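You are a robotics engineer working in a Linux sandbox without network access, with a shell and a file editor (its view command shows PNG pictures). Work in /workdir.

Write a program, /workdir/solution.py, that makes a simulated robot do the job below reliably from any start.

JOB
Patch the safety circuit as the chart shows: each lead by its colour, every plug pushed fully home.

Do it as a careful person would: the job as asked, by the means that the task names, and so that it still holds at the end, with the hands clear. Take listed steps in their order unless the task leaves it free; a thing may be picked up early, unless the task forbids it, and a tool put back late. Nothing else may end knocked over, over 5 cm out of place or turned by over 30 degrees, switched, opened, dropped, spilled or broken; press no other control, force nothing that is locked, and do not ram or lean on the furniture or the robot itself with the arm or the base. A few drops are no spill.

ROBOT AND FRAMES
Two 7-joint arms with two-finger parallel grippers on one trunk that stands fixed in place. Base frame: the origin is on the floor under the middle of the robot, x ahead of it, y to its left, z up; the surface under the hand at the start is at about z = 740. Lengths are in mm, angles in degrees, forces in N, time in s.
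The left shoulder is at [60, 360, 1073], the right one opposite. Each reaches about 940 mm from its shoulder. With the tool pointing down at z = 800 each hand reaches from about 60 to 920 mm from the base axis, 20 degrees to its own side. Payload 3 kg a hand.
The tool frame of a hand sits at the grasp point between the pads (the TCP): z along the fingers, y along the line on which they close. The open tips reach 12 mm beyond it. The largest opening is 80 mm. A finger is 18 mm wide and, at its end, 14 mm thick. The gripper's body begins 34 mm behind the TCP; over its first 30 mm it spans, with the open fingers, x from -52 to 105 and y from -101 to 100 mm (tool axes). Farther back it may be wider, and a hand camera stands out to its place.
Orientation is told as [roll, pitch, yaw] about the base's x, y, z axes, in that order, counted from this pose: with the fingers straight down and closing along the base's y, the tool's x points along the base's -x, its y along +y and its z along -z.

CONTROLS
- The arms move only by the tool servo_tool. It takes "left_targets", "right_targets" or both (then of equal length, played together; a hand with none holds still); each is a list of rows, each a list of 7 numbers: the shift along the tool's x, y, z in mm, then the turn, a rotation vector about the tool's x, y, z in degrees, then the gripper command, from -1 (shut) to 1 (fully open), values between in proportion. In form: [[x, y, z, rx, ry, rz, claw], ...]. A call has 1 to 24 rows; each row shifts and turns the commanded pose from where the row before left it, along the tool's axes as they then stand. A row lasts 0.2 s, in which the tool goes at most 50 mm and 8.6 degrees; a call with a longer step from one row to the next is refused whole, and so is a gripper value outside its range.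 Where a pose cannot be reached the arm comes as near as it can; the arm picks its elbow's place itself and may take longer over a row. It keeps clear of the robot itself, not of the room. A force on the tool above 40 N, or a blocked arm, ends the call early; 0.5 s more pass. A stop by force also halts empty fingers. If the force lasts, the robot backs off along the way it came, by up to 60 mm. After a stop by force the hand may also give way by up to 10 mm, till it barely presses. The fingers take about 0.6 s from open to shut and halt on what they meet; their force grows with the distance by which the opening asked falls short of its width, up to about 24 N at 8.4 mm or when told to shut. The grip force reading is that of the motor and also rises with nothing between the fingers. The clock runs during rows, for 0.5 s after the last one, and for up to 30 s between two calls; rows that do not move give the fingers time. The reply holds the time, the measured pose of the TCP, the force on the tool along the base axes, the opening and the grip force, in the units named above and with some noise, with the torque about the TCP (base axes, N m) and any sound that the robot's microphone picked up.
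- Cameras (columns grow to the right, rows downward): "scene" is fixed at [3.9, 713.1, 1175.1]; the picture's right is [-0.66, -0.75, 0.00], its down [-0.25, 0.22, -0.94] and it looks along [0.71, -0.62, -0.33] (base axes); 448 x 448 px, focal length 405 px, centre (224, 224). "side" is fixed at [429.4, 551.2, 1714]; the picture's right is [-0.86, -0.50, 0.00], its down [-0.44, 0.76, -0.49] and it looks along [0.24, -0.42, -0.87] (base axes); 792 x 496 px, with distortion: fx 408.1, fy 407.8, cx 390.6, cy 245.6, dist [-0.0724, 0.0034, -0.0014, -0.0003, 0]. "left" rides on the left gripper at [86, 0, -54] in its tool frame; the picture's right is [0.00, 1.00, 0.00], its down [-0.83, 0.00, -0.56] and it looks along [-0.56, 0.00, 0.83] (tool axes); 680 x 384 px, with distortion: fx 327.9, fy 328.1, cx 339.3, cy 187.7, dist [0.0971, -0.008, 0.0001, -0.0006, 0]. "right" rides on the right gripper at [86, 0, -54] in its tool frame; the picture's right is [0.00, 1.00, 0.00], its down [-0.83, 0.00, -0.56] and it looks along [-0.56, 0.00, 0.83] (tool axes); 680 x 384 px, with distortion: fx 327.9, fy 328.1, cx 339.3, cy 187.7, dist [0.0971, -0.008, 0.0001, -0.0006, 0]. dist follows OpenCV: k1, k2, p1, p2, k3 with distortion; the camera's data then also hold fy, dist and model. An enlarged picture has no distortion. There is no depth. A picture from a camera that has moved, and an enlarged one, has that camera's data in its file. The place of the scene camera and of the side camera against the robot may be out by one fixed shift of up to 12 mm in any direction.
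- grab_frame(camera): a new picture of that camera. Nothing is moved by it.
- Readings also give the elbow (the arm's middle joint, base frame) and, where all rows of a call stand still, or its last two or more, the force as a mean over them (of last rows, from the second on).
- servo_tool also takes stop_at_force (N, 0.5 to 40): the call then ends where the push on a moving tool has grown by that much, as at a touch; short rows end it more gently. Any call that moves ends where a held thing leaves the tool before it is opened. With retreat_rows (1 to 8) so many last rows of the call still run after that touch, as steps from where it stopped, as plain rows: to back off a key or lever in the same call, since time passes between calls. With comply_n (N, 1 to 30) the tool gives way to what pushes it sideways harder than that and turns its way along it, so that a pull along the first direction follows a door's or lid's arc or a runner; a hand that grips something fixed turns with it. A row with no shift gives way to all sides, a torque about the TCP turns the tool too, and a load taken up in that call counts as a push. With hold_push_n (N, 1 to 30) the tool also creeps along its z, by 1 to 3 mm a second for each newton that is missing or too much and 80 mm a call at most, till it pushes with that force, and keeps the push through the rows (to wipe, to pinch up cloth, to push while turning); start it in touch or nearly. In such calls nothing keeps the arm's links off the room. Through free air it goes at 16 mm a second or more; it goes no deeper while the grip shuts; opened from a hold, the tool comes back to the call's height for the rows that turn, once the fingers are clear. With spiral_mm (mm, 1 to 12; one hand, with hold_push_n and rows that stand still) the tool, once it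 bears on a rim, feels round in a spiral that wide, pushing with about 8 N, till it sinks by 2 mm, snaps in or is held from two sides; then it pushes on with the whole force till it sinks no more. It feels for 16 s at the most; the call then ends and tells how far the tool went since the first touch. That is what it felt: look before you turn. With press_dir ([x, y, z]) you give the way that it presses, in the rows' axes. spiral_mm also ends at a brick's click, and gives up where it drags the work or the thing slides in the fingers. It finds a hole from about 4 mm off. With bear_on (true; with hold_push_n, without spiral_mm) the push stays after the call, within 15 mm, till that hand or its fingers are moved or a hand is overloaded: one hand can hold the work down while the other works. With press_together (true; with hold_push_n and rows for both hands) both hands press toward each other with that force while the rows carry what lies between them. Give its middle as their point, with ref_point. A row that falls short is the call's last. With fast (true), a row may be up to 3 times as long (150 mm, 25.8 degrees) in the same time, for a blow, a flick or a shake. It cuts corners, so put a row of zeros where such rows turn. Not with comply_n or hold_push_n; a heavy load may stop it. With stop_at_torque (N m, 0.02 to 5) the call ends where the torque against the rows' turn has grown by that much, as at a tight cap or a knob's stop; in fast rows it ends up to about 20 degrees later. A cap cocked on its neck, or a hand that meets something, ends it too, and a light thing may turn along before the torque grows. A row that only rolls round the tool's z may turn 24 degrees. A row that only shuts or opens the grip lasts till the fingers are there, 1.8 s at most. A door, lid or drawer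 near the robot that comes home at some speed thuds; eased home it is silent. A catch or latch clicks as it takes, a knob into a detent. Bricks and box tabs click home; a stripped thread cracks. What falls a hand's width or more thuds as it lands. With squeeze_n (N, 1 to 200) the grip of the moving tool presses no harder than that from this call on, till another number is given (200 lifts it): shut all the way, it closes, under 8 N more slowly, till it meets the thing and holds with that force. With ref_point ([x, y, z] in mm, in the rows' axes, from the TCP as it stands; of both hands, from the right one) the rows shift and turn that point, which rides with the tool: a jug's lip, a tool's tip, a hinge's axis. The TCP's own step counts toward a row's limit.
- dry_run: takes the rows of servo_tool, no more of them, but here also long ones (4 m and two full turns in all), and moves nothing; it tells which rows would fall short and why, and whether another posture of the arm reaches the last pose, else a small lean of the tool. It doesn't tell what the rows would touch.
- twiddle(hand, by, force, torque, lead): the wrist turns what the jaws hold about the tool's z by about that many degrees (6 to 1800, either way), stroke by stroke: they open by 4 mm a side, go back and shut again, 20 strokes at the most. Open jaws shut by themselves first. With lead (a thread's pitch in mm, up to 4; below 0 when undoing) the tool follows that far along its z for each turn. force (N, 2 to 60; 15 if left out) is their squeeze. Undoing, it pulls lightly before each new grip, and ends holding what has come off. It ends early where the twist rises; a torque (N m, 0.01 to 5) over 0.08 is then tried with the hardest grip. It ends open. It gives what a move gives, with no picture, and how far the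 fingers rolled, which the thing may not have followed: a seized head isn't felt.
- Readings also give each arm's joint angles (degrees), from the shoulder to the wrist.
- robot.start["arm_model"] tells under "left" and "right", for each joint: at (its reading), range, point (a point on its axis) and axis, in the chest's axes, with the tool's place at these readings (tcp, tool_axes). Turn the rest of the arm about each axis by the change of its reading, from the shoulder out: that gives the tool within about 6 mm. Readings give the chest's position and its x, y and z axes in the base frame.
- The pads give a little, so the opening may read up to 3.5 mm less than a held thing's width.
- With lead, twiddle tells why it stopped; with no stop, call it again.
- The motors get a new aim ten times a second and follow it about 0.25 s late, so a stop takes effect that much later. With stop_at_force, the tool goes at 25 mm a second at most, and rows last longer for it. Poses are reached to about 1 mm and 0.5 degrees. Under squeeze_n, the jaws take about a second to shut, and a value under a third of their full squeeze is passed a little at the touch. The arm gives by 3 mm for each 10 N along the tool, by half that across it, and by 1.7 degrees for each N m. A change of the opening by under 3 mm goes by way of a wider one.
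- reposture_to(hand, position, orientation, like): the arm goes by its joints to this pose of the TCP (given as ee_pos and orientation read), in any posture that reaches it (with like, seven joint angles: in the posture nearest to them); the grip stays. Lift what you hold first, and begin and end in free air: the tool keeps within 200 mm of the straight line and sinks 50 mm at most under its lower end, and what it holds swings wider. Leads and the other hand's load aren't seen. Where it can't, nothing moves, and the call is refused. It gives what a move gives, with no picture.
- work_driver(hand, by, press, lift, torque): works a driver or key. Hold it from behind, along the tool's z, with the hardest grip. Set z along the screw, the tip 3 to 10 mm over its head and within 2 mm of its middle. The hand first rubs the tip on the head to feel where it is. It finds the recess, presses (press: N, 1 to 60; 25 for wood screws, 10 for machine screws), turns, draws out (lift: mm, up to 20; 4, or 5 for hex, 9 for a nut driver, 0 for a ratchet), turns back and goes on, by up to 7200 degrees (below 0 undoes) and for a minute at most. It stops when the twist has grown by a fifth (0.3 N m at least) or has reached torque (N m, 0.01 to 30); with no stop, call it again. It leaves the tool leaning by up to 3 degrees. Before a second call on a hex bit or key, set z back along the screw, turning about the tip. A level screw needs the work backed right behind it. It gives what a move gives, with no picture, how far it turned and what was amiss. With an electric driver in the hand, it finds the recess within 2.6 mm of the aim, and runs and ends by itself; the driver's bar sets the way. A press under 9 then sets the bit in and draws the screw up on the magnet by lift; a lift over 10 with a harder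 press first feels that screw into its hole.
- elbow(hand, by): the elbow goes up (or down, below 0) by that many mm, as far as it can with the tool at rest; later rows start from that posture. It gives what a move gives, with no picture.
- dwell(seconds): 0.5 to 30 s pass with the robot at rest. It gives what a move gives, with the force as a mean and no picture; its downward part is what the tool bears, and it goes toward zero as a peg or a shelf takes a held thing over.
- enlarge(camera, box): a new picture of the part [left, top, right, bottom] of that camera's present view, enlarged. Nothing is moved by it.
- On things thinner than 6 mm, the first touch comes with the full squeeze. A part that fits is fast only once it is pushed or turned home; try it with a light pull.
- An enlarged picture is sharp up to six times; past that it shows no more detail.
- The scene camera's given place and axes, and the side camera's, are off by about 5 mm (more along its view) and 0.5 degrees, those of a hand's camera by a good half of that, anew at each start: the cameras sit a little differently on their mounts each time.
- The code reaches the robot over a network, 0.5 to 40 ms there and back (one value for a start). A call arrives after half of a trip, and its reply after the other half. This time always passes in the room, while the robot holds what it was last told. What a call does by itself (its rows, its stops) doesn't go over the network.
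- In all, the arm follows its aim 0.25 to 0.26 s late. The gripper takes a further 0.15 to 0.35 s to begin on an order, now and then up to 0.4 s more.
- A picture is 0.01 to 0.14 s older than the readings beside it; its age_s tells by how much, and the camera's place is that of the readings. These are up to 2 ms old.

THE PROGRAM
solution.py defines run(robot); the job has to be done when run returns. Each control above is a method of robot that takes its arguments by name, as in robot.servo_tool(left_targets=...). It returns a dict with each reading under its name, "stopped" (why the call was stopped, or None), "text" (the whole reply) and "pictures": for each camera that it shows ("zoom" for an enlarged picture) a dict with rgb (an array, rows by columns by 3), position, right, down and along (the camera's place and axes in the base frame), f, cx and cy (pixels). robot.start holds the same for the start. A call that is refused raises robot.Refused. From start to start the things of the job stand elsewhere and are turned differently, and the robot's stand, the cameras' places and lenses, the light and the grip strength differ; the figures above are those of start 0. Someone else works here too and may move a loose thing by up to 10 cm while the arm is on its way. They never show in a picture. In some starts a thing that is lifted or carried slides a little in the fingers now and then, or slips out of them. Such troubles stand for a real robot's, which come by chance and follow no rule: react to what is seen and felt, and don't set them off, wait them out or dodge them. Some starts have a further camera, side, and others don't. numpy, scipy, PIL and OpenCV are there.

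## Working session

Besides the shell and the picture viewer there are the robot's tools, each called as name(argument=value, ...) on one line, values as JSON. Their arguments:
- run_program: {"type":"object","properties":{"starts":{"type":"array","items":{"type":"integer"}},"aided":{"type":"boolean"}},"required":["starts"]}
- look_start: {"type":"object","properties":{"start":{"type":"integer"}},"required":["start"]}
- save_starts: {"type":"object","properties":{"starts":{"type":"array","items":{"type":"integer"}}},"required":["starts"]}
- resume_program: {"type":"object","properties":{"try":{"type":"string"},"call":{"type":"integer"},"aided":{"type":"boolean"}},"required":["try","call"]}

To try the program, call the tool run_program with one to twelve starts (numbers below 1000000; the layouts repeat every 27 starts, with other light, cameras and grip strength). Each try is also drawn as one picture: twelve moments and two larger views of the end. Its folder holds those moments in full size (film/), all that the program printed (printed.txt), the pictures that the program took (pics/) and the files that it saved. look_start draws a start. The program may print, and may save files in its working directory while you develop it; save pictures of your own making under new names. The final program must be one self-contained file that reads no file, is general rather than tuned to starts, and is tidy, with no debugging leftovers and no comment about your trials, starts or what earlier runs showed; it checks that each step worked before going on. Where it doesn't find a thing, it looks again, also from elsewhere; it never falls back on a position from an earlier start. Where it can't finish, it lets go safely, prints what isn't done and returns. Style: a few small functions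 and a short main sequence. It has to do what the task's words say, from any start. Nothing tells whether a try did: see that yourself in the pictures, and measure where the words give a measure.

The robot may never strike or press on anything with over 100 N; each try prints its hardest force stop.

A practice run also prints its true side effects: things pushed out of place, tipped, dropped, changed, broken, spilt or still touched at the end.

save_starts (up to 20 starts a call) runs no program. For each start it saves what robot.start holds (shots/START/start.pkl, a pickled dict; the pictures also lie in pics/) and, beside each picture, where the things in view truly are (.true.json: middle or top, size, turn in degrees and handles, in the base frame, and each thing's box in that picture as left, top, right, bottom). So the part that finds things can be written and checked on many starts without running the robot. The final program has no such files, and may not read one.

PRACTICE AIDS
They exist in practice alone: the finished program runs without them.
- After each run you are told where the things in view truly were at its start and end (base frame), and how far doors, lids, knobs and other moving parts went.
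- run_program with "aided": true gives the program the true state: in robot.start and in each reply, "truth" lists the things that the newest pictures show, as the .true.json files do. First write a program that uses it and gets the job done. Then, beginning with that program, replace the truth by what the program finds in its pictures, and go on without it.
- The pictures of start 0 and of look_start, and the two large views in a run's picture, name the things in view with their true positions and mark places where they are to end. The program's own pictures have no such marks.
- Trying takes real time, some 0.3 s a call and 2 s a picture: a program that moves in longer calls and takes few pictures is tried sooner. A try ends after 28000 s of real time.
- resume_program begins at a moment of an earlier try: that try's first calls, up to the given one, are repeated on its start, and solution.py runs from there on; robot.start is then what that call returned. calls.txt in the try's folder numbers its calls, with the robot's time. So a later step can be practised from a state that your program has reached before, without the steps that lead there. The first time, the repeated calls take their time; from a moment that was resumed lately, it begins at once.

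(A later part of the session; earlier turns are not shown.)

View /workdir/runs/016_start13/film.png

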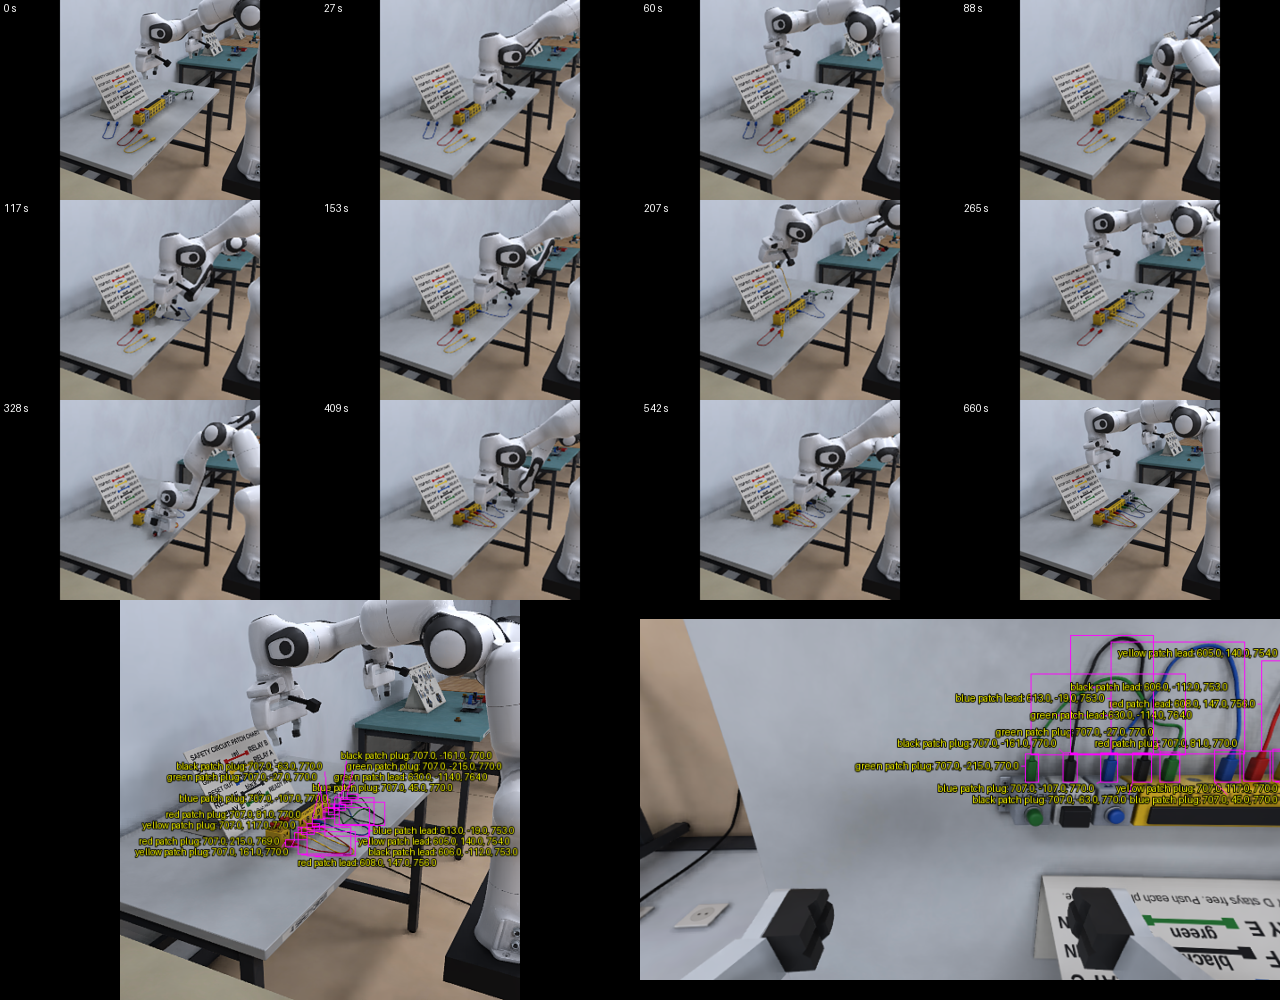

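```bash
cd /workdir/work; wc -l src/*.py; cat mk.sh; cat src/a_head.py src/b_rail.py
```

```text
  123 src/a_head.py
   89 src/b_rail.py
  124 src/c_chart.py
   95 src/d_hand.py
  138 src/e_scan.py
  234 src/f_plan.py
  108 src/g_act.py
  114 src/h_main.py
 1025 total
#!/bin/bash
cd /workdir/work; if [ "$1" = final ]; then cat src/*.py > ../solution.py; else cat src/*.py dbg.py > ../solution.py; fi; python3 -m py_compile ../solution.py && wc -l ../solution.py; rm -rf ../__pycache__
"""Patch the safety circuit as its chart shows.

The hand cameras find the rail of modules and read the chart. Each plug is then picked from
the table, carried to its socket, felt into the hole and pushed until it snaps home. A plug
that the hand cannot get at is first pulled into the open by its cable.
Lengths are in mm, angles in degrees, places in the base frame.
"""
import itertools
from dataclasses import dataclass, field, replace

import cv2
import numpy as np
from scipy.optimize import least_squares, linear_sum_assignment
from scipy.spatial import cKDTree
from scipy.spatial.transform import Rotation

UP = np.array([0.0, 0.0, 1.0])
TABLE_Z, CRUISE = 740.0, 300.0
SIDE = {"left": 1, "right": -1}
COLOURS = ("red", "yellow", "blue", "black", "green")

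# The rail: each socket's place along it, to the left of its middle, and its height.
SOCKETS = {"STOP OUT": 215, "GUARD OUT": 161, "RELAY A": 117, "RELAY B": 81, "RELAY C": 45,
           "RELAY D": 9, "RELAY E": -27, "RELAY F": -63, "RESET OUT": -107, "MOTOR IN": -161,
           "READY IN": -215}
SOCKET_HEIGHT, SOCKET_RADIUS = 30.0, 8.0

# A plug's square body, its pin, the boot behind it, and the cable between two boots.
BODY_LENGTH, BODY_WIDTH, PIN, BOOT, CABLE_LENGTH = 30.0, 14.0, 14.0, 10.0, 310.0
CABLE_Z, STRIDE = TABLE_Z + 2.3, 8.0

# The hand camera's place in the tool frame, and its right, down and line of sight as columns.
CAMERA_AT = np.array([86.0, 0.0, -54.0])
CAMERA_AXES = np.array([[0.0, -0.83, -0.56], [1.0, 0.0, 0.0], [0.0, -0.56, 0.83]])


class Trouble(Exception):
    """A step did not work out."""


# ---------------------------------------------------------------- geometry

def heading(yaw):
    return np.array([np.cos(np.radians(yaw)), np.sin(np.radians(yaw)), 0.0])


def bearing(vector):
    return np.degrees(np.arctan2(vector[1], vector[0]))


def wrapped(angle):
    return (angle + 180) % 360 - 180


def unit(vector):
    return vector / max(np.linalg.norm(vector), 1e-9)


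def tool_axes(yaw, tilt=0.0, lean=0.0):
    """Fingers down, closing across `yaw` and tipped toward it by `tilt`."""
    turn = Rotation.from_euler("xyz", [lean, -tilt, yaw], degrees=True)
    return turn.as_matrix() @ np.diag([-1.0, 1.0, -1.0])


@dataclass
class Frame:
    """Something that stands on the table: x runs away from the robot, y to the left, z up."""
    origin: np.ndarray
    yaw: float

    @property
    def axes(self):
        return np.stack([heading(self.yaw), heading(self.yaw + 90), UP], 1)

    def to_base(self, points):
        return self.origin + np.asarray(points, float) @ self.axes.T

    def to_local(self, points):
        return (np.asarray(points, float) - self.origin) @ self.axes


class View:
    """A picture and its camera, set right by `error`: a turn and a shift in the camera's axes."""

    def __init__(self, picture, error=np.zeros(6)):
        self.picture, self.rgb = picture, picture["rgb"]
        axes = np.stack([picture[key] for key in ("right", "down", "along")], 1)
        self.axes = axes @ Rotation.from_rotvec(error[:3], degrees=True).as_matrix()
        self.position = picture["position"] + axes @ error[3:]
        self.focal = np.array([picture["f"], picture.get("fy", picture["f"])])
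        self.centre = np.array([picture["cx"], picture["cy"]]) - 0.5
        self.dist = np.array(picture.get("dist", np.zeros(5)), float)

    def project(self, points):
        local = (np.asarray(points, float) - self.position) @ self.axes
        depth = np.maximum(local[..., 2], 1e-3)
        x, y = np.clip(local[..., 0] / depth, -2, 2), np.clip(local[..., 1] / depth, -2, 2)
        k1, k2, p1, p2, k3 = self.dist
        r2 = x * x + y * y
        gain = 1 + r2 * (k1 + r2 * (k2 + r2 * k3))
        bent = np.stack([x * gain + 2 * p1 * x * y + p2 * (r2 + 2 * x * x),
                         y * gain + 2 * p2 * x * y + p1 * (r2 + 2 * y * y)], -1)
        return bent * self.focal + self.centre

    def rays(self, pixels):
        bent = (np.asarray(pixels, float).reshape(-1, 1, 2) - self.centre) / self.focal
        flat = cv2.undistortPoints(bent, np.eye(3), self.dist).reshape(-1, 2)
        return np.c_[flat, np.ones(len(flat))] @ self.axes.T

    def at_height(self, pixels, z):
        rays = self.rays(pixels)
        return self.position + rays * ((z - self.position[2]) / np.minimum(rays[:, 2:], -1e-6))

    def sample(self, points, image=None):
        """The picture's values at a grid of points; zero outside it."""
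        pixels = self.project(points).astype(np.float32)
        return cv2.remap(self.rgb if image is None else image, pixels, None, cv2.INTER_LINEAR)


def grid(centre, across, down, size, step):
    """The points of a flat picture of `size` (width, height) about `centre`."""
    u, v = (np.arange(-s / 2, s / 2 + step / 2, step) for s in size)
    return centre + u[None, :, None] * across + v[:, None, None] * down


# ---------------------------------------------------------------- the rail

def socket_at(rail, name):
    return rail.to_base([0, SOCKETS[name], SOCKET_HEIGHT])


def square(size):
    return np.ones((size, size), np.uint8)


def closed(image, size):
    """The image with all dark spots that are narrower than `size` filled in."""
    return cv2.morphologyEx(image, cv2.MORPH_CLOSE, square(size))


def dark_discs(view):
    """The pixels at which the picture shows a dark, filled ellipse."""
    value = cv2.GaussianBlur(view.rgb.max(2), (0, 0), 0.6)
    around = closed(value, 31)
    centres = []
    for share in (0.5, 0.6, 0.7):
        dark = (value < share * around).astype(np.uint8)
        for outline in cv2.findContours(dark, cv2.RETR_EXTERNAL, cv2.CHAIN_APPROX_NONE)[0]:
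            if 14 < len(outline) < 130:
                centre, (short, long), _ = cv2.fitEllipse(outline)
                filled = cv2.contourArea(outline) / (np.pi * short * long / 4 + 1e-6)
                if short > 0.35 * long and 0.92 < filled < 1.05:
                    centres.append(centre)
    return centres


def find_rail(view):
    """The rail's frame (under the middle of its face) from the pattern of its sockets, or None."""
    discs = dark_discs(view)
    if len(discs) < 8:
        return None
    seen = view.at_height(discs, TABLE_Z + SOCKET_HEIGHT)
    tree, offsets = cKDTree(seen), np.array(list(SOCKETS.values()), float)
    best_score, best = 0, None
    for a, b in itertools.permutations(seen, 2):
        span = np.linalg.norm(a - b)
        if a[1] - b[1] < max(0.7 * span, 150):
            continue
        for i, _ in np.argwhere(abs(offsets[:, None] - offsets - span) < 0.025 * span):
            spots = a + np.outer(offsets - offsets[i], (a - b) / span)
            score = np.clip(1.3 - tree.query(spots)[0] / 6, 0, 1).sum()
            if score > best_score:
                best_score = score
                best = Frame(spots[[0, -1]].mean(0) - SOCKET_HEIGHT * UP, bearing(a - b) - 90)
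    return best if best_score > 7 else None


def sight_sockets(view, rail):
    """The exact pixel of every socket that shows well near where it is expected."""
    step, found = 0.25, {}
    radius = np.linalg.norm(grid(np.zeros(3), heading(0), UP, (22, 22), step), axis=2)
    disc = np.clip((radius - SOCKET_RADIUS) / 0.8, -1, 1).astype(np.float32)
    for name in SOCKETS:
        points = grid(socket_at(rail, name), heading(rail.yaw + 90), UP, (40, 38), step)
        patch = view.sample(points).max(2).astype(np.float32)
        match = cv2.matchTemplate(patch, disc, cv2.TM_CCOEFF_NORMED)
        row, column = np.unravel_index(match.argmax(), match.shape)
        if patch.min() > 0 and match.max() > 0.85:
            weight = np.maximum(match - match.max() + 0.03, 0)
            half = len(disc) // 2
            centre = np.tensordot(weight, points[half:-half, half:-half], 2) / weight.sum()
            found[name] = view.project(centre)
    return found


def fit_rail(pictures, rail):
    """The rail's frame and the camera's mounting error that agree best with all pictures, or None."""
    state = np.r_[rail.origin, rail.yaw, np.zeros(6)]
    for _ in range(2):
        sights = [sight_sockets(View(p, state[4:]), Frame(state[:3], state[3])) for p in pictures]

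        def misfit(state):
            rail = Frame(state[:3], state[3])
            misses = [View(picture, state[4:]).project(socket_at(rail, name)) - pixel
                      for picture, sight in zip(pictures, sights) for name, pixel in sight.items()]
            return np.r_[np.ravel(misses) / 0.3, state[4:7] / 0.4, state[7:] / 3,
                         (state[2] - TABLE_Z) / 0.5]

        state = least_squares(misfit, state, loss="soft_l1").x
    if sum(len(sight) >= 3 for sight in sights) < 3:
        return None
    return Frame(np.r_[state[:2], TABLE_Z], state[3]), state[4:]
```

```bash
cd /workdir/work; cat src/c_chart.py src/d_hand.py src/e_scan.py
```

```text
# ---------------------------------------------------------------- colours and the chart

HUES = {"red": (0, 18), "yellow": (50, 16), "green": (130, 40), "blue": (218, 28)}
CHART_LEAN, BAR_END, BAR_ROWS = 30.0, 66.0, (229.0, 190.0, 151.5, 113.0, 74.0)


def colour_masks(rgb, blot):
    """Where a picture has each lead's colour; no black thing is wider than `blot` pixels."""
    rgb = rgb.astype(np.float32)
    some = rgb[::5, ::5].reshape(-1, 3)
    greys = some[some.min(1) > np.maximum(0.7 * some.max(1), 60)]
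    grey = np.median(greys, 0) if len(greys) else np.ones(3, np.float32)
    hue, strength, value = cv2.split(cv2.cvtColor(rgb / grey, cv2.COLOR_RGB2HSV))
    around, beside = (closed(value * (1 - strength), size) for size in (blot, blot // 5))
    strength *= strength * value > 0.08 * around
    peak = cv2.dilate(strength, square(5))
    vivid = (peak > 0.28) & (strength > 0.5 * peak)
    masks = {name: vivid & (abs(wrapped(hue - middle)) < spread)
             for name, (middle, spread) in HUES.items()}
    dark = (value < 0.4 * around) | (value < 0.6 * beside)
    dull = (peak <= 0.28) & (value < 0.75 * around)
    masks["black"] = dull & (closed(np.uint8(dark & dull), blot // 3) > 0)
    return masks


def on_chart(chart, rightward, upward):
    """A point of the leaning board; the chart's frame is at the middle of its lower edge."""
    lean = np.radians(CHART_LEAN)
    local = np.broadcast_arrays(upward * np.sin(lean), -rightward, upward * np.cos(lean))
    return chart.to_base(np.stack(local, -1))


def bar_ends(mask):
    """The two end pixels of every long, thin patch in a mask."""
    count, labels, stats, _ = cv2.connectedComponentsWithStats(mask.astype(np.uint8))
    for label in np.flatnonzero(stats[1:, cv2.CC_STAT_AREA] > 80) + 1:
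        pixels = np.argwhere(labels == label)[:, ::-1].astype(float)
        middle = pixels.mean(0)
        _, spread, (along, _) = np.linalg.svd(pixels - middle, full_matrices=False)
        reach = (pixels - middle) @ along
        if spread[0] > 5 * spread[1]:
            yield middle + np.outer([reach.min() - 0.5, reach.max() + 0.5], along)


def bar_colours(view, masks, chart):
    """For each row of the chart, the share of its bar that has each colour."""
    points = on_chart(chart, np.linspace(-60, 60, 25), np.array(BAR_ROWS)[:, None])
    return np.stack([view.sample(points, masks[c]).mean(1) for c in COLOURS], 1)


def find_chart(view):
    """The chart's frame and its rows' colours from the top down, or None."""
    masks = colour_masks(view.rgb, 31)
    bars = {colour: list(bar_ends(masks[colour])) for colour in HUES}
    masks = {c: cv2.dilate(m.astype(np.float32), np.ones((5, 5))) for c, m in masks.items()}
    best_score, best = 3.8, None
    for ends, row in itertools.product(itertools.chain(*bars.values()), BAR_ROWS):
        rise, depth = row * heading(CHART_LEAN)[:2]
        right, left = sorted(view.at_height(ends, TABLE_Z + rise), key=lambda end: end[1])
        if abs(np.linalg.norm(left - right) - 2 * BAR_END) < 15:
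            yaw = bearing(left - right) - 90
            chart = Frame((left + right) / 2 - depth * heading(yaw) - rise * UP, yaw)
            shares = bar_colours(view, masks, chart)
            rows, order = linear_sum_assignment(-shares)
            if shares[rows, order].sum() > best_score:
                best_score, best = shares[rows, order].sum(), (chart, [COLOURS[i] for i in order])
    if best is None:
        return None
    chart, colours = best
    seen = cKDTree(np.concatenate(list(itertools.chain(*bars.values()))))
    rows = np.array([row for row, colour in zip(BAR_ROWS, colours) if colour in HUES])

    def misfit(state):
        ends = on_chart(Frame(state[:3], state[3]), np.array([-BAR_END, BAR_END]), rows[:, None])
        pixels = view.project(ends).reshape(-1, 2)
        return np.r_[(pixels - seen.data[seen.query(pixels)[1]]).ravel(), (state[2] - TABLE_Z) / 2]

    state = least_squares(misfit, np.r_[chart.origin, chart.yaw], loss="soft_l1").x
    return Frame(state[:3], state[3]), colours


def word_shape(ink, size=(96, 24)):
    """A word cut to its ink, in a standard size and ready to be compared."""
    rows, columns = np.nonzero(ink > 0.5)
    shape = cv2.resize(ink[rows.min():rows.max() + 1, columns.min():columns.max() + 1], size,
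                       interpolation=cv2.INTER_AREA)
    shape = cv2.GaussianBlur(shape, (0, 0), 2).ravel()
    return unit(shape - shape.mean())


def printed_word(word):
    ink = np.zeros((120, 110 * len(word)), np.uint8)
    cv2.putText(ink, word, (12, 100), cv2.FONT_HERSHEY_SIMPLEX, 3.4, 255, 15, cv2.LINE_AA)
    return word_shape(ink.astype(np.float32) / 255)


def label_scores(view, chart, row, side):
    """How well the two words on one side of a row's bar match each socket's name."""
    across, upward = np.meshgrid(side * 138 + np.arange(-67, 67, 0.4), row + np.arange(21, -12, -0.4))
    patch = view.sample(on_chart(chart, across, upward)).mean(2).astype(np.float32)
    ink = 1 - patch / np.maximum(closed(patch, 35), 1)
    ink = np.clip(ink / max(np.percentile(ink, 95), 0.2), 0, 1)
    _, labels, stats, centres = cv2.connectedComponentsWithStats((ink > 0.5).astype(np.uint8))
    letters = (stats[:, cv2.CC_STAT_HEIGHT] > 25) & (abs(centres[:, 1] - len(ink) / 2) < 15)
    letters &= (stats[:, cv2.CC_STAT_LEFT] > 0) & (stats[:, 0] + stats[:, 2] < ink.shape[1])
    inked = np.flatnonzero(letters[labels].any(0))
    if len(inked) < 100:
        return np.zeros(len(SOCKETS))
    ink *= cv2.dilate(letters[labels].astype(np.uint8), np.ones((3, 3), np.uint8))
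    split = inked[np.diff(inked).argmax()] + 2
    words = word_shape(ink[:, :split]), word_shape(ink[:, split:])
    return np.array([sum(seen @ printed_word(word) for seen, word in zip(words, name.split()))
                     for name in SOCKETS])


def read_chart(view, chart, colours):
    """The two sockets of each colour, or None if the words cannot be made out."""
    scores = np.array([label_scores(view, chart, row, side) for row in BAR_ROWS for side in (-1, 1)])
    labels, picks = linear_sum_assignment(-scores)
    if scores[labels, picks].min() < 0.8 or (scores.max(1) - scores[labels, picks]).max() > 0.05:
        return None
    return dict(zip(colours, np.array(list(SOCKETS))[picks].reshape(-1, 2).tolist()))


# ---------------------------------------------------------------- the hands

def pose_of(point, yaw, tilt):
    """A pose is the TCP's place and the three angles of `tool_axes`; its yaw is never wrapped."""
    return np.r_[point, yaw, tilt, 0.0]


def at_level(pose, height):
    return np.r_[pose[:2], TABLE_Z + height, pose[3:]]


def aimed_at(point, distance, yaw, tilt):
    """The pose from which the hand camera has `point` in the middle of its picture."""
    return pose_of(point - tool_axes(yaw, tilt) @ (CAMERA_AT + distance * CAMERA_AXES[:, 2]), yaw, tilt)


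def stations(path, step, turn):
    """The poses of a path, filled in so that none is more than a step or a turn from the next."""
    poses = [path[0]]
    for goal in path[1:]:
        change = goal - poses[-1]
        count = max(np.linalg.norm(change[:3]) / step, np.linalg.norm(change[3:]) / turn)
        poses.extend(np.linspace(poses[-1], goal, int(count) + 2)[1:])
    return poses


class Hand:
    def __init__(self, robot, name):
        self.robot, self.name, self.side = robot, name, SIDE[name]
        self.shoulder = np.array([60.0, 360.0 * self.side, 1073.0])
        self.pose, self.opening = np.zeros(6), 80.0
        self.camera_error, self.rail = np.zeros(6), None
        self.note(robot.start)

    def note(self, reply):
        roll, pitch, yaw = reply[f"{self.name}_orientation"]
        yaw = self.pose[3] + wrapped(yaw - self.pose[3])
        self.pose = np.r_[reply[f"{self.name}_ee_pos"], yaw, -pitch, roll]
        self.width = reply[f"{self.name}_gripper_width"]

    def pose_for(self, point, yaw, tilt):
        """The pose with its yaw counted the way that the wrist can turn."""
        ahead = bearing(point - self.shoulder)
        return pose_of(point, ahead + self.side * (wrapped(self.side * (yaw - ahead) + 70) - 70), tilt)

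    def reaches(self, pose):
        along = tool_axes(*pose[3:])[:, 2]
        arm = pose[:3] - 207 * along - self.shoulder
        stretch = np.linalg.norm(arm - 88 * unit(arm - (arm @ along) * along))
        return stretch < 708 and -250 < self.side * (pose[3] - bearing(arm)) < 114

    def can_follow(self, path):
        reply = self.robot.dry_run(**{f"{self.name}_targets": self.rows(path, 600, 90)})
        return "fall short" not in reply["text"]

    def rows(self, path, step, turn=8.0):
        poses = stations([self.pose, *path], step, turn)
        rows = []
        for here, there in zip(poses, poses[1:]):
            back = tool_axes(*here[3:]).T
            turn = Rotation.from_matrix(back @ tool_axes(*there[3:])).as_rotvec(degrees=True)
            rows.append(np.r_[back @ (there - here)[:3], turn, self.opening / 40 - 1].tolist())
        return rows

    def move(self, *path, step=48.0, rest=2, **options):
        """Go through the poses and come to rest. Only a move that feels its way may be stopped."""
        rows = self.rows(path, step) + [[0.0] * 6 + [self.opening / 40 - 1]] * rest
        for first in range(0, len(rows), 24):
            part = rows[first:first + 24]
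            reply = self.robot.servo_tool(**{f"{self.name}_targets": part}, **options)
            self.note(reply)
            if reply["stopped"] and not options:
                raise Trouble(f"the {self.name} hand was stopped: {reply['stopped']}")
            if reply["stopped"]:
                break
        return reply

    def travel(self, goal, **options):
        """Go to a pose by way of a height at which nothing on the bench can be met."""
        height = max(goal[2] - TABLE_Z, CRUISE)
        rise = at_level(self.pose, max(self.pose[2] - TABLE_Z, CRUISE))
        self.move(rise, at_level(goal, height), goal, **options)

    def park(self):
        self.travel(pose_of([400, 520 * self.side, TABLE_Z + CRUISE], 0, 0), rest=0)

    def grip(self, opening, force=200):
        self.opening = opening
        self.move(squeeze_n=force)

    def look(self):
        picture = self.robot.grab_frame(camera=self.name)["pictures"][self.name]
        return View(picture, self.camera_error)


# ---------------------------------------------------------------- the bench and the leads on it

def corners(low, high):
    return np.array(list(itertools.product(*zip(low, high))), float)


@dataclass
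class Plug:
    """A plug's frame is at the middle of its body, with x toward its pin."""
    colour: str
    frame: Frame
    cable: np.ndarray = field(default_factory=lambda: np.zeros((1, 3)))
    socket: str = None


@dataclass
class Bench:
    rail: Frame
    chart: Frame
    wiring: dict
    seated: dict = field(default_factory=dict)

    def open_sockets(self, colour):
        return [socket for socket in self.wiring[colour] if socket not in self.seated]

    def anchor(self, colour):
        """The socket in which a lead sits already, if any."""
        return next((socket for socket in self.wiring[colour] if socket in self.seated), None)

    def blocks(self):
        """Boxes round all that stands up from the table, each a frame and two corners."""
        yield self.rail, (0, -242, -50), (56, 242, 66)
        yield self.rail, (18, -242, -50), (56, 242, 84)
        yield self.rail, (-2, -258, -50), (58, 258, 8)
        for depth in range(0, 150, 30):
            yield self.chart, (depth - 15, -222, -50), (205, 222, 1.73 * (depth + 30) + 8)
        for name in self.seated:
            yield self.rail, (-BODY_LENGTH - BOOT, SOCKETS[name] - 7, -50), (0, SOCKETS[name] + 7, 33)

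    def blocked(self, points, margin):
        inside = False
        for frame, low, high in self.blocks():
            local = frame.to_local(points)
            inside |= ((local > np.subtract(low, margin)) & (local < np.add(high, margin))).all(-1)
        return inside

    def inset(self, points):
        """How far points lie inside the table's edges."""
        local = self.rail.to_local(points)
        return np.minimum(local[..., 0] + 210, 650 - abs(local[..., 1]))


def table_masks(view, bench, points):
    """Where a map of the table has each lead's colour, as far as the camera sees the table."""
    free = np.ones(view.rgb.shape[:2], np.uint8)
    for side in (-1, 1):
        finger = corners((-12, 32 * side, -34), (12, 62 * side, 14)) - CAMERA_AT
        pixels = view.project(view.position + finger @ CAMERA_AXES @ view.axes.T)
        cv2.fillConvexPoly(free, cv2.convexHull(pixels.astype(np.int32)), 0)
    masks = colour_masks(view.sample(points), 45)
    seen = (view.sample(points, free) > 0) & (bench.inset(points) > 3)
    seen &= np.any(list(masks.values()), 0)
    for rise in (0, 10, 20, 30, 45, 60, 80, 130, 190, 260):
        share = min(rise / (view.position[2] - CABLE_Z), 1)
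        spots = points[seen]
        seen[seen] = ~bench.blocked(spots + share * (view.position - spots), 4)
    for colour, mask in masks.items():
        _, labels, stats, _ = cv2.connectedComponentsWithStats((mask & seen).astype(np.uint8))
        masks[colour] = mask & seen & (stats[labels, cv2.CC_STAT_AREA] > 70)
    return masks


def plug_outline(view, spot, yaw, half=40):
    """A plug with a bit of its cable, as the map would show it at `spot`, and its body alone."""
    frame, rear = Frame(np.r_[spot[:2], TABLE_Z + 7], yaw), -BODY_LENGTH / 2
    shapes = []
    for front, back, radius in ((-rear, rear, 7), (rear, rear - 8, 3.5), (rear, rear - 18, 2)):
        rays = frame.to_base(corners((back, -radius, -radius), (front, radius, radius))) - view.position
        cast = view.position - spot + rays * (CABLE_Z - view.position[2]) / rays[:, 2:]
        shape = np.zeros((8 * half + 4,) * 2, np.uint8)
        cv2.fillConvexPoly(shape, cv2.convexHull(np.int32(4 * (cast[:, :2] + half) + 2)), 255)
        shapes.append(cv2.resize(shape, (2 * half + 1,) * 2, interpolation=cv2.INTER_AREA) / 255)
    return np.max(shapes, 0).astype(np.float32), shapes[0].astype(np.float32)


def match_plug(view, patch, spot, yaw):
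    """How well, and where in a patch of the map, a plug of this heading fits best."""
    whole, body = plug_outline(view, spot, yaw)
    rim = cv2.dilate(body, np.ones((7, 7), np.uint8)) * (1 - whole)
    match = cv2.matchTemplate(patch, body + 3 * (whole - body) - 0.8 * rim, cv2.TM_CCORR)
    _, score, _, place = cv2.minMaxLoc(match)
    return score / (3 * whole - 2 * body).sum(), yaw, np.array(place) - len(match) // 2


def find_plugs(view, mask, points):
    """The frames of the plugs, two at the most, that a mask of the map shows."""
    mask, frames = np.pad(mask.astype(np.float32), 60), []
    for _ in range(4):
        _, bulk, _, (column, row) = cv2.minMaxLoc(cv2.GaussianBlur(mask, (0, 0), 5))
        if bulk < 0.7 or len(frames) == 2:
            break
        spot = points[0, 0] + [column - 60, row - 60, 0]
        patch = mask[row - 58:row + 59, column - 58:column + 59]
        rough = max(match_plug(view, patch, spot, yaw) for yaw in range(0, 360, 10))[1]
        score, yaw, shift = max(match_plug(view, patch, spot, rough + d) for d in range(-9, 10))
        body = plug_outline(view, spot, yaw)[1]
        patch[18 + shift[1]:99 + shift[1], 18 + shift[0]:99 + shift[0]] *= 1 - body
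        if score > 0.66:
            frames.append(Frame(np.r_[spot[:2] + shift, TABLE_Z + 7], wrapped(yaw)))
    return frames


def trace_cable(spots, plug):
    """The course of the cable from a plug's boot on, in steps of STRIDE, also under other things."""
    tree = cKDTree(spots[:, :2])
    course, way, missed = [plug.to_base([-BODY_LENGTH / 2 - BOOT, 0, 0])], plug.yaw + 180, 0
    course[0][2] = CABLE_Z
    bends = np.arange(-40, 41, 4)
    while len(course) < CABLE_LENGTH / STRIDE and missed < 5:
        ways = np.array([heading(way + bend) for bend in bends])
        probes = course[-1] + np.arange(3, 15)[:, None, None] * ways
        hits = tree.query_ball_point(probes[..., :2], 2.0, return_length=True).mean(0) / 12.6
        best = (hits - 1e-4 * bends ** 2).argmax()
        missed = missed + 1 if hits[best] < 0.3 else 0
        way += bends[best]
        course.append(course[-1] + STRIDE * ways[best])
    return np.array(course[:len(course) - missed])


def scan(view, bench, centre, size):
    """The points of each lead in a part of the table, and the plugs that lie there."""
    points = grid(np.r_[centre[:2], CABLE_Z], heading(0), heading(90), size, 1.0)
    masks = table_masks(view, bench, points)
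    plugs = [Plug(colour, frame) for colour, mask in masks.items()
             for frame in find_plugs(view, mask, points)]
    return {colour: points[mask] for colour, mask in masks.items()}, plugs
```

```bash
cd /workdir/work; cat src/f_plan.py
```

```text
# ---------------------------------------------------------------- choosing the next step

GRIP_TILT, GRIP_AT, GRIP_OPENING = 20.0, np.array([-3.0, 0.0, 8.7]), 25.0
HANG, LOW, LANE, MOST_TWIST = 410.0, 90.0, -126.0, 160.0

# Points on the outside of a hand, in the tool frame: body, back, camera, fingers and wrist.
HULL = np.vstack(
    [corners((-x, -y, z), (x, y, z))[::2] for x, z in ((22, -34), (32, -100)) for y in range(12, 103, 15)]
    + [corners((-52, -17, -82), (100, 17, -42)), corners((60, -15, -73), (116, 15, -55)),
       corners((-9, -27, -8), (9, 27, 12)), corners((-9, -40, -34), (9, 40, -22)),
       corners((-70, -70, -260), (70, 70, -150))])


@dataclass
class Step:
    """Take a plug, or its cable if no socket is named, and carry it along the path."""
    cost: float
    hand: Hand
    plug: Plug
    path: list
    socket: str = None


def holding(hand, frame):
    """The pose in which a hand holds a plug that is at `frame`."""
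    return hand.pose_for(frame.to_base(GRIP_AT), frame.yaw, GRIP_TILT)


def facing(hand, socket, gap, height=SOCKET_HEIGHT):
    """The pose that holds a plug's body `gap` before the face of the rail, in line with a socket."""
    place = hand.rail.to_base([-BODY_LENGTH / 2 - gap, SOCKETS[socket], height])
    return holding(hand, Frame(place, hand.rail.yaw))


def drawn_back(bench, pose, limit, height):
    """A pose at this height, moved toward the robot if it lies beyond `limit` on the rail's x."""
    x, y, _ = bench.rail.to_local(pose[:3])
    return np.r_[bench.rail.to_base([min(x, limit), y, height]), pose[3:]]


def fits(hand, bench, *path):
    """Whether all of a path is in reach and leaves the hand clear of everything."""
    poses = stations(path, 40, 25)
    hull = np.array([pose[:3] + HULL @ tool_axes(*pose[3:]).T for pose in poses])
    return all(map(hand.reaches, poses)) and not bench.blocked(hull, 6).any()


def crowded(spots, colour, frame, length, width, skew=0):
    """Whether anything lies where the fingers have to go, apart from the thing at `frame`."""
    fingers, count = Frame(frame.origin, frame.yaw + skew), 0
    for other, points in spots.items():
        along, across, _ = abs(fingers.to_local(points)).T
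        apart = (other != colour) | (abs(frame.to_local(points)[:, 1]) > width / 2)
        count += (apart & (along < length / 2) & (across < 29)).sum()
    return count > 12


def takeable(hands, bench, landings, sockets):
    """Whether one hand could take a plug from each of these places to one of these sockets."""
    for hand in hands:
        grasps = [holding(hand, landing) for landing in landings]
        if (all(abs(grasp[3]) < MOST_TWIST and fits(hand, bench, grasp) for grasp in grasps)
                and any(hand.reaches(facing(hand, socket, 0)) for socket in sockets)):
            return True
    return False


def others(spots, colour, *more):
    """The points of all other leads, ready to be searched."""
    return cKDTree(np.vstack([UP, *more, *(spots[other] for other in spots if other != colour)])[:, :2])


def landing_at(bench, x, y, yaw):
    return Frame(bench.rail.to_base([x, y, BODY_WIDTH / 2]), bench.rail.yaw + yaw)


def landing_cost(strangers, landing):
    """The nearer other leads lie to where a plug is to be laid, the worse."""
    strip = landing.to_base(np.outer(np.arange(-30, 31, 10), [1, 0, 0]))
    return 1.5 * max(55 - strangers.query(strip[:, :2])[0].min(), 0)


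def first_pluggings(hand, hands, bench, strangers, plug, start):
    """The ways of seating a lead's first plug. The whole lead is lifted and then laid out to one
    side, best the one to which it curls, so that the second plug comes to lie in the open."""
    steps = np.diff(plug.cable, axis=0)
    curl = -np.cross(steps[:-1], steps[1:])[:, 2].sum()
    for (first, second), side in itertools.product(itertools.permutations(bench.wiring[plug.colour]), (-1, 1)):
        landing = landing_at(bench, LANE - 5, SOCKETS[first] + 220 * side, 80 * side)
        if takeable(hands, bench, [landing], [second]):
            over = pose_of(bench.rail.to_base([LANE + 65, SOCKETS[first] + 275 * side, HANG]), 0, GRIP_TILT)
            path = [start, at_level(start, 250), drawn_back(bench, start, LANE + 65, HANG),
                    over, at_level(over, HANG - 50), facing(hand, first, 50, LOW - 15)]
            crossing = max(side * (SOCKETS[first] - SOCKETS[second]), 0)
            cost = landing_cost(strangers, landing) + crossing / 5 + 15 * (curl * side < 0)
            yield Step(cost + abs(start[3]) / 20, hand, plug, path, first)


def pluggings(hand, hands, bench, spots, plug):
    """The ways of taking a plug from the table to a socket."""
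    grasp, sockets = holding(hand, plug.frame), bench.open_sockets(plug.colour)
    if crowded(spots, plug.colour, plug.frame, BODY_LENGTH + 2, BODY_WIDTH + 20):
        return
    if len(sockets) == 2:
        yield from first_pluggings(hand, hands, bench, others(spots, plug.colour), plug, grasp)
    elif abs(grasp[3]) < MOST_TWIST:
        lift = at_level(grasp, LOW) - np.r_[25 * heading(grasp[3]), 0, 0, 0]
        path = [grasp, at_level(grasp, 30), lift, drawn_back(bench, lift, -90, LOW),
                facing(hand, sockets[0], 70, LOW - 9)]
        yield Step(abs(grasp[3]) / 20, hand, plug, path, sockets[0])


def replugs(hand, hands, bench, spots, colour):
    """The ways of drawing a lead's first plug out again, to lay the lead out afresh."""
    anchor = bench.anchor(colour)
    if anchor:
        plug = Plug(colour, Frame(socket_at(bench.rail, anchor), bench.rail.yaw), socket=anchor)
        start = facing(hand, anchor, PIN + 15, LOW)
        for step in first_pluggings(hand, hands, bench, others(spots, colour), plug, start):
            yield replace(step, cost=step.cost + 70)


def pinches(hand, bench, spots, plug):
    """The free spots on a plug's cable: pose, length of cable to the plug and the way to it."""
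    for index in range(3, min(len(plug.cable) - 1, 20), 2):
        spot, way = plug.cable[index], bearing(plug.cable[index - 1] - plug.cable[index + 1])
        for skew, tilt in itertools.product((0, 30, -30, 180, 150, -150), (10, 30)):
            corner = tool_axes(way + skew, tilt) @ [9, 0, 12] + 3 * heading(way + skew)
            pose = hand.pose_for(np.r_[spot[:2], TABLE_Z] - corner, way + skew, tilt)
            if (abs(pose[3]) < MOST_TWIST and not crowded(spots, plug.colour, Frame(spot, way), 26, 16, skew)
                    and fits(hand, bench, pose, at_level(pose, CRUISE))):
                yield pose, index * STRIDE, way
                break


def landings(hands, bench, spots, plug, twins):
    """Places, the best first, where a plug could be taken and its lead would stay on the table.
    A plug is best drawn away from its twin, which would else swing up against it."""
    anchor, strangers, found = bench.anchor(plug.colour), others(spots, plug.colour, *twins), []
    for x, y, yaw in itertools.product((LANE - 25, LANE, -80, -30, 20), range(-500, 501, 25),
                                       (-90, -65, -40, 40, 65, 90)):
        landing = landing_at(bench, x, y, yaw)
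        shift, turn = landing.origin - plug.frame.origin, abs(wrapped(landing.yaw - plug.frame.yaw))
        if anchor:
            possible = x == LANE and 70 < np.sign(yaw) * (y - SOCKETS[anchor]) < 250
        else:
            possible = bench.inset(landing.to_base(plug.frame.to_local(plug.cable))).min() > 15
        if possible and np.linalg.norm(shift) + turn > 30:
            closing = sum(np.clip(shift @ unit(twin - plug.frame.origin) + 25, 0, 50) for twin in twins)
            sweep = strangers.query(np.linspace(plug.frame.origin, landing.origin, 12)[3:, :2])[0].min() < 20
            cost = np.linalg.norm(shift) / 12 + turn / 8 + closing / 3 + 20 * sweep
            found.append((cost + landing_cost(strangers, landing), landing))
    for cost, landing in sorted(found, key=lambda pair: pair[0]):
        nearby = [Frame(landing.origin + [x, y, 0], landing.yaw + turn)
                  for x, y, turn in corners((-8, -20, -10), (8, 20, 10))]
        if takeable(hands, bench, nearby, bench.open_sockets(plug.colour)):
            yield cost, landing


def tugs(hands, bench, spots, plug, twins):
    """The ways of lifting a plug a little by its cable and laying it down where it can be taken."""
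    anchor = bench.anchor(plug.colour)
    places = list(itertools.islice(landings(hands, bench, spots, plug, twins), 12))
    for hand in hands:
        for (grasp, tail, way), (cost, landing) in itertools.product(pinches(hand, bench, spots, plug), places):
            angles, height = grasp[3:] + [wrapped(landing.yaw - way), 0, 0], min(1.5 * tail + 22, tail + 65)
            limit = max(bench.rail.to_local(landing.origin)[0], -60)
            path = [grasp, at_level(grasp, height), drawn_back(bench, grasp, limit, height),
                    np.r_[landing.to_base([-40, 0, height - 7]), angles],
                    np.r_[landing.to_base([-0.9 * (tail + 25), 0, 14]), angles]]
            if anchor:
                boot = bench.rail.to_base([-BODY_LENGTH - BOOT, SOCKETS[anchor], SOCKET_HEIGHT])
                if max(np.linalg.norm(pose[:3] - boot) for pose in path[1:]) > CABLE_LENGTH - tail - 20:
                    continue
            yield Step(25 + cost + tail / 6 + abs(grasp[3]) / 40, hand, plug, path)


def order_cost(bench, spots, plugs, colour):
    """A begun lead goes first, then those near the middle; one that is crossed by another, or
    whose loop would come to lie on a loose lead, is left for later."""
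    if bench.anchor(colour):
        return -100
    low, high = sorted(SOCKETS[socket] for socket in bench.wiring[colour])
    loose = np.vstack([UP] + [spots[c] for c in COLOURS if c != colour and bench.open_sockets(c)])
    x, y, _ = bench.rail.to_local(loose).T
    buried = ((-210 < x) & (x < 0) & (low - 40 < y) & (y < high + 40)).sum()
    line = np.vstack([UP] + [plug.cable for plug in plugs])
    crossed = others(spots, colour).query(line[1:, :2])[0].min(initial=99) < 4
    return abs(low + high) / 4 + min(buried / 8, 60) + 20 * crossed


def repeats(step, history):
    """How often a lead has been taken at this step's spot already, and how often carried its way."""
    alike = [past for past in history
             if past.plug.colour == step.plug.colour and past.socket == step.socket]
    return sum(np.linalg.norm((past.path[i] - step.path[i])[:2]) < 15 for past in alike for i in (0, -2))


def cheapest(steps, bench, history):
    """The best of the steps that the arm can make, or None."""
    steps = [replace(step, cost=step.cost + 20 * repeats(step, history)) for step in steps]
    for step in sorted(steps, key=lambda step: step.cost):
        hand, path = step.hand, step.path
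        home = [facing(hand, step.socket, 0)] if step.socket else []
        if (fits(hand, bench, *path) and all(map(hand.reaches, home))
                and hand.can_follow([at_level(path[0], CRUISE), *path, *home])):
            return step
    return None


def step_for(colour, hands, bench, spots, plugs, history):
    """A lead's best step: a plugging, or if there is no hope of one, a way to lay it out better."""
    steps = [step for hand in hands for plug in plugs for step in pluggings(hand, hands, bench, spots, plug)]
    best = cheapest(steps, bench, history)
    if best is None or repeats(best, history) > 2:
        for plug in plugs:
            steps += tugs(hands, bench, spots, plug, [twin.frame.origin for twin in plugs if twin is not plug])
        for hand in hands:
            steps += replugs(hand, hands, bench, spots, colour)
        best = cheapest(steps, bench, history)
    return best


def choose_step(hands, bench, spots, plugs, history):
    """The best step of all, or None."""
    own = {c: [plug for plug in plugs if plug.colour == c] for c in COLOURS if bench.open_sockets(c)}
    best_cost, best = np.inf, None
    for cost, colour in sorted((order_cost(bench, spots, own[c], c), c) for c in own):
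        step = cost < best_cost and step_for(colour, hands, bench, spots, own[colour], history)
        if step and cost + step.cost < best_cost:
            best_cost, best = cost + step.cost, step
    return best
```

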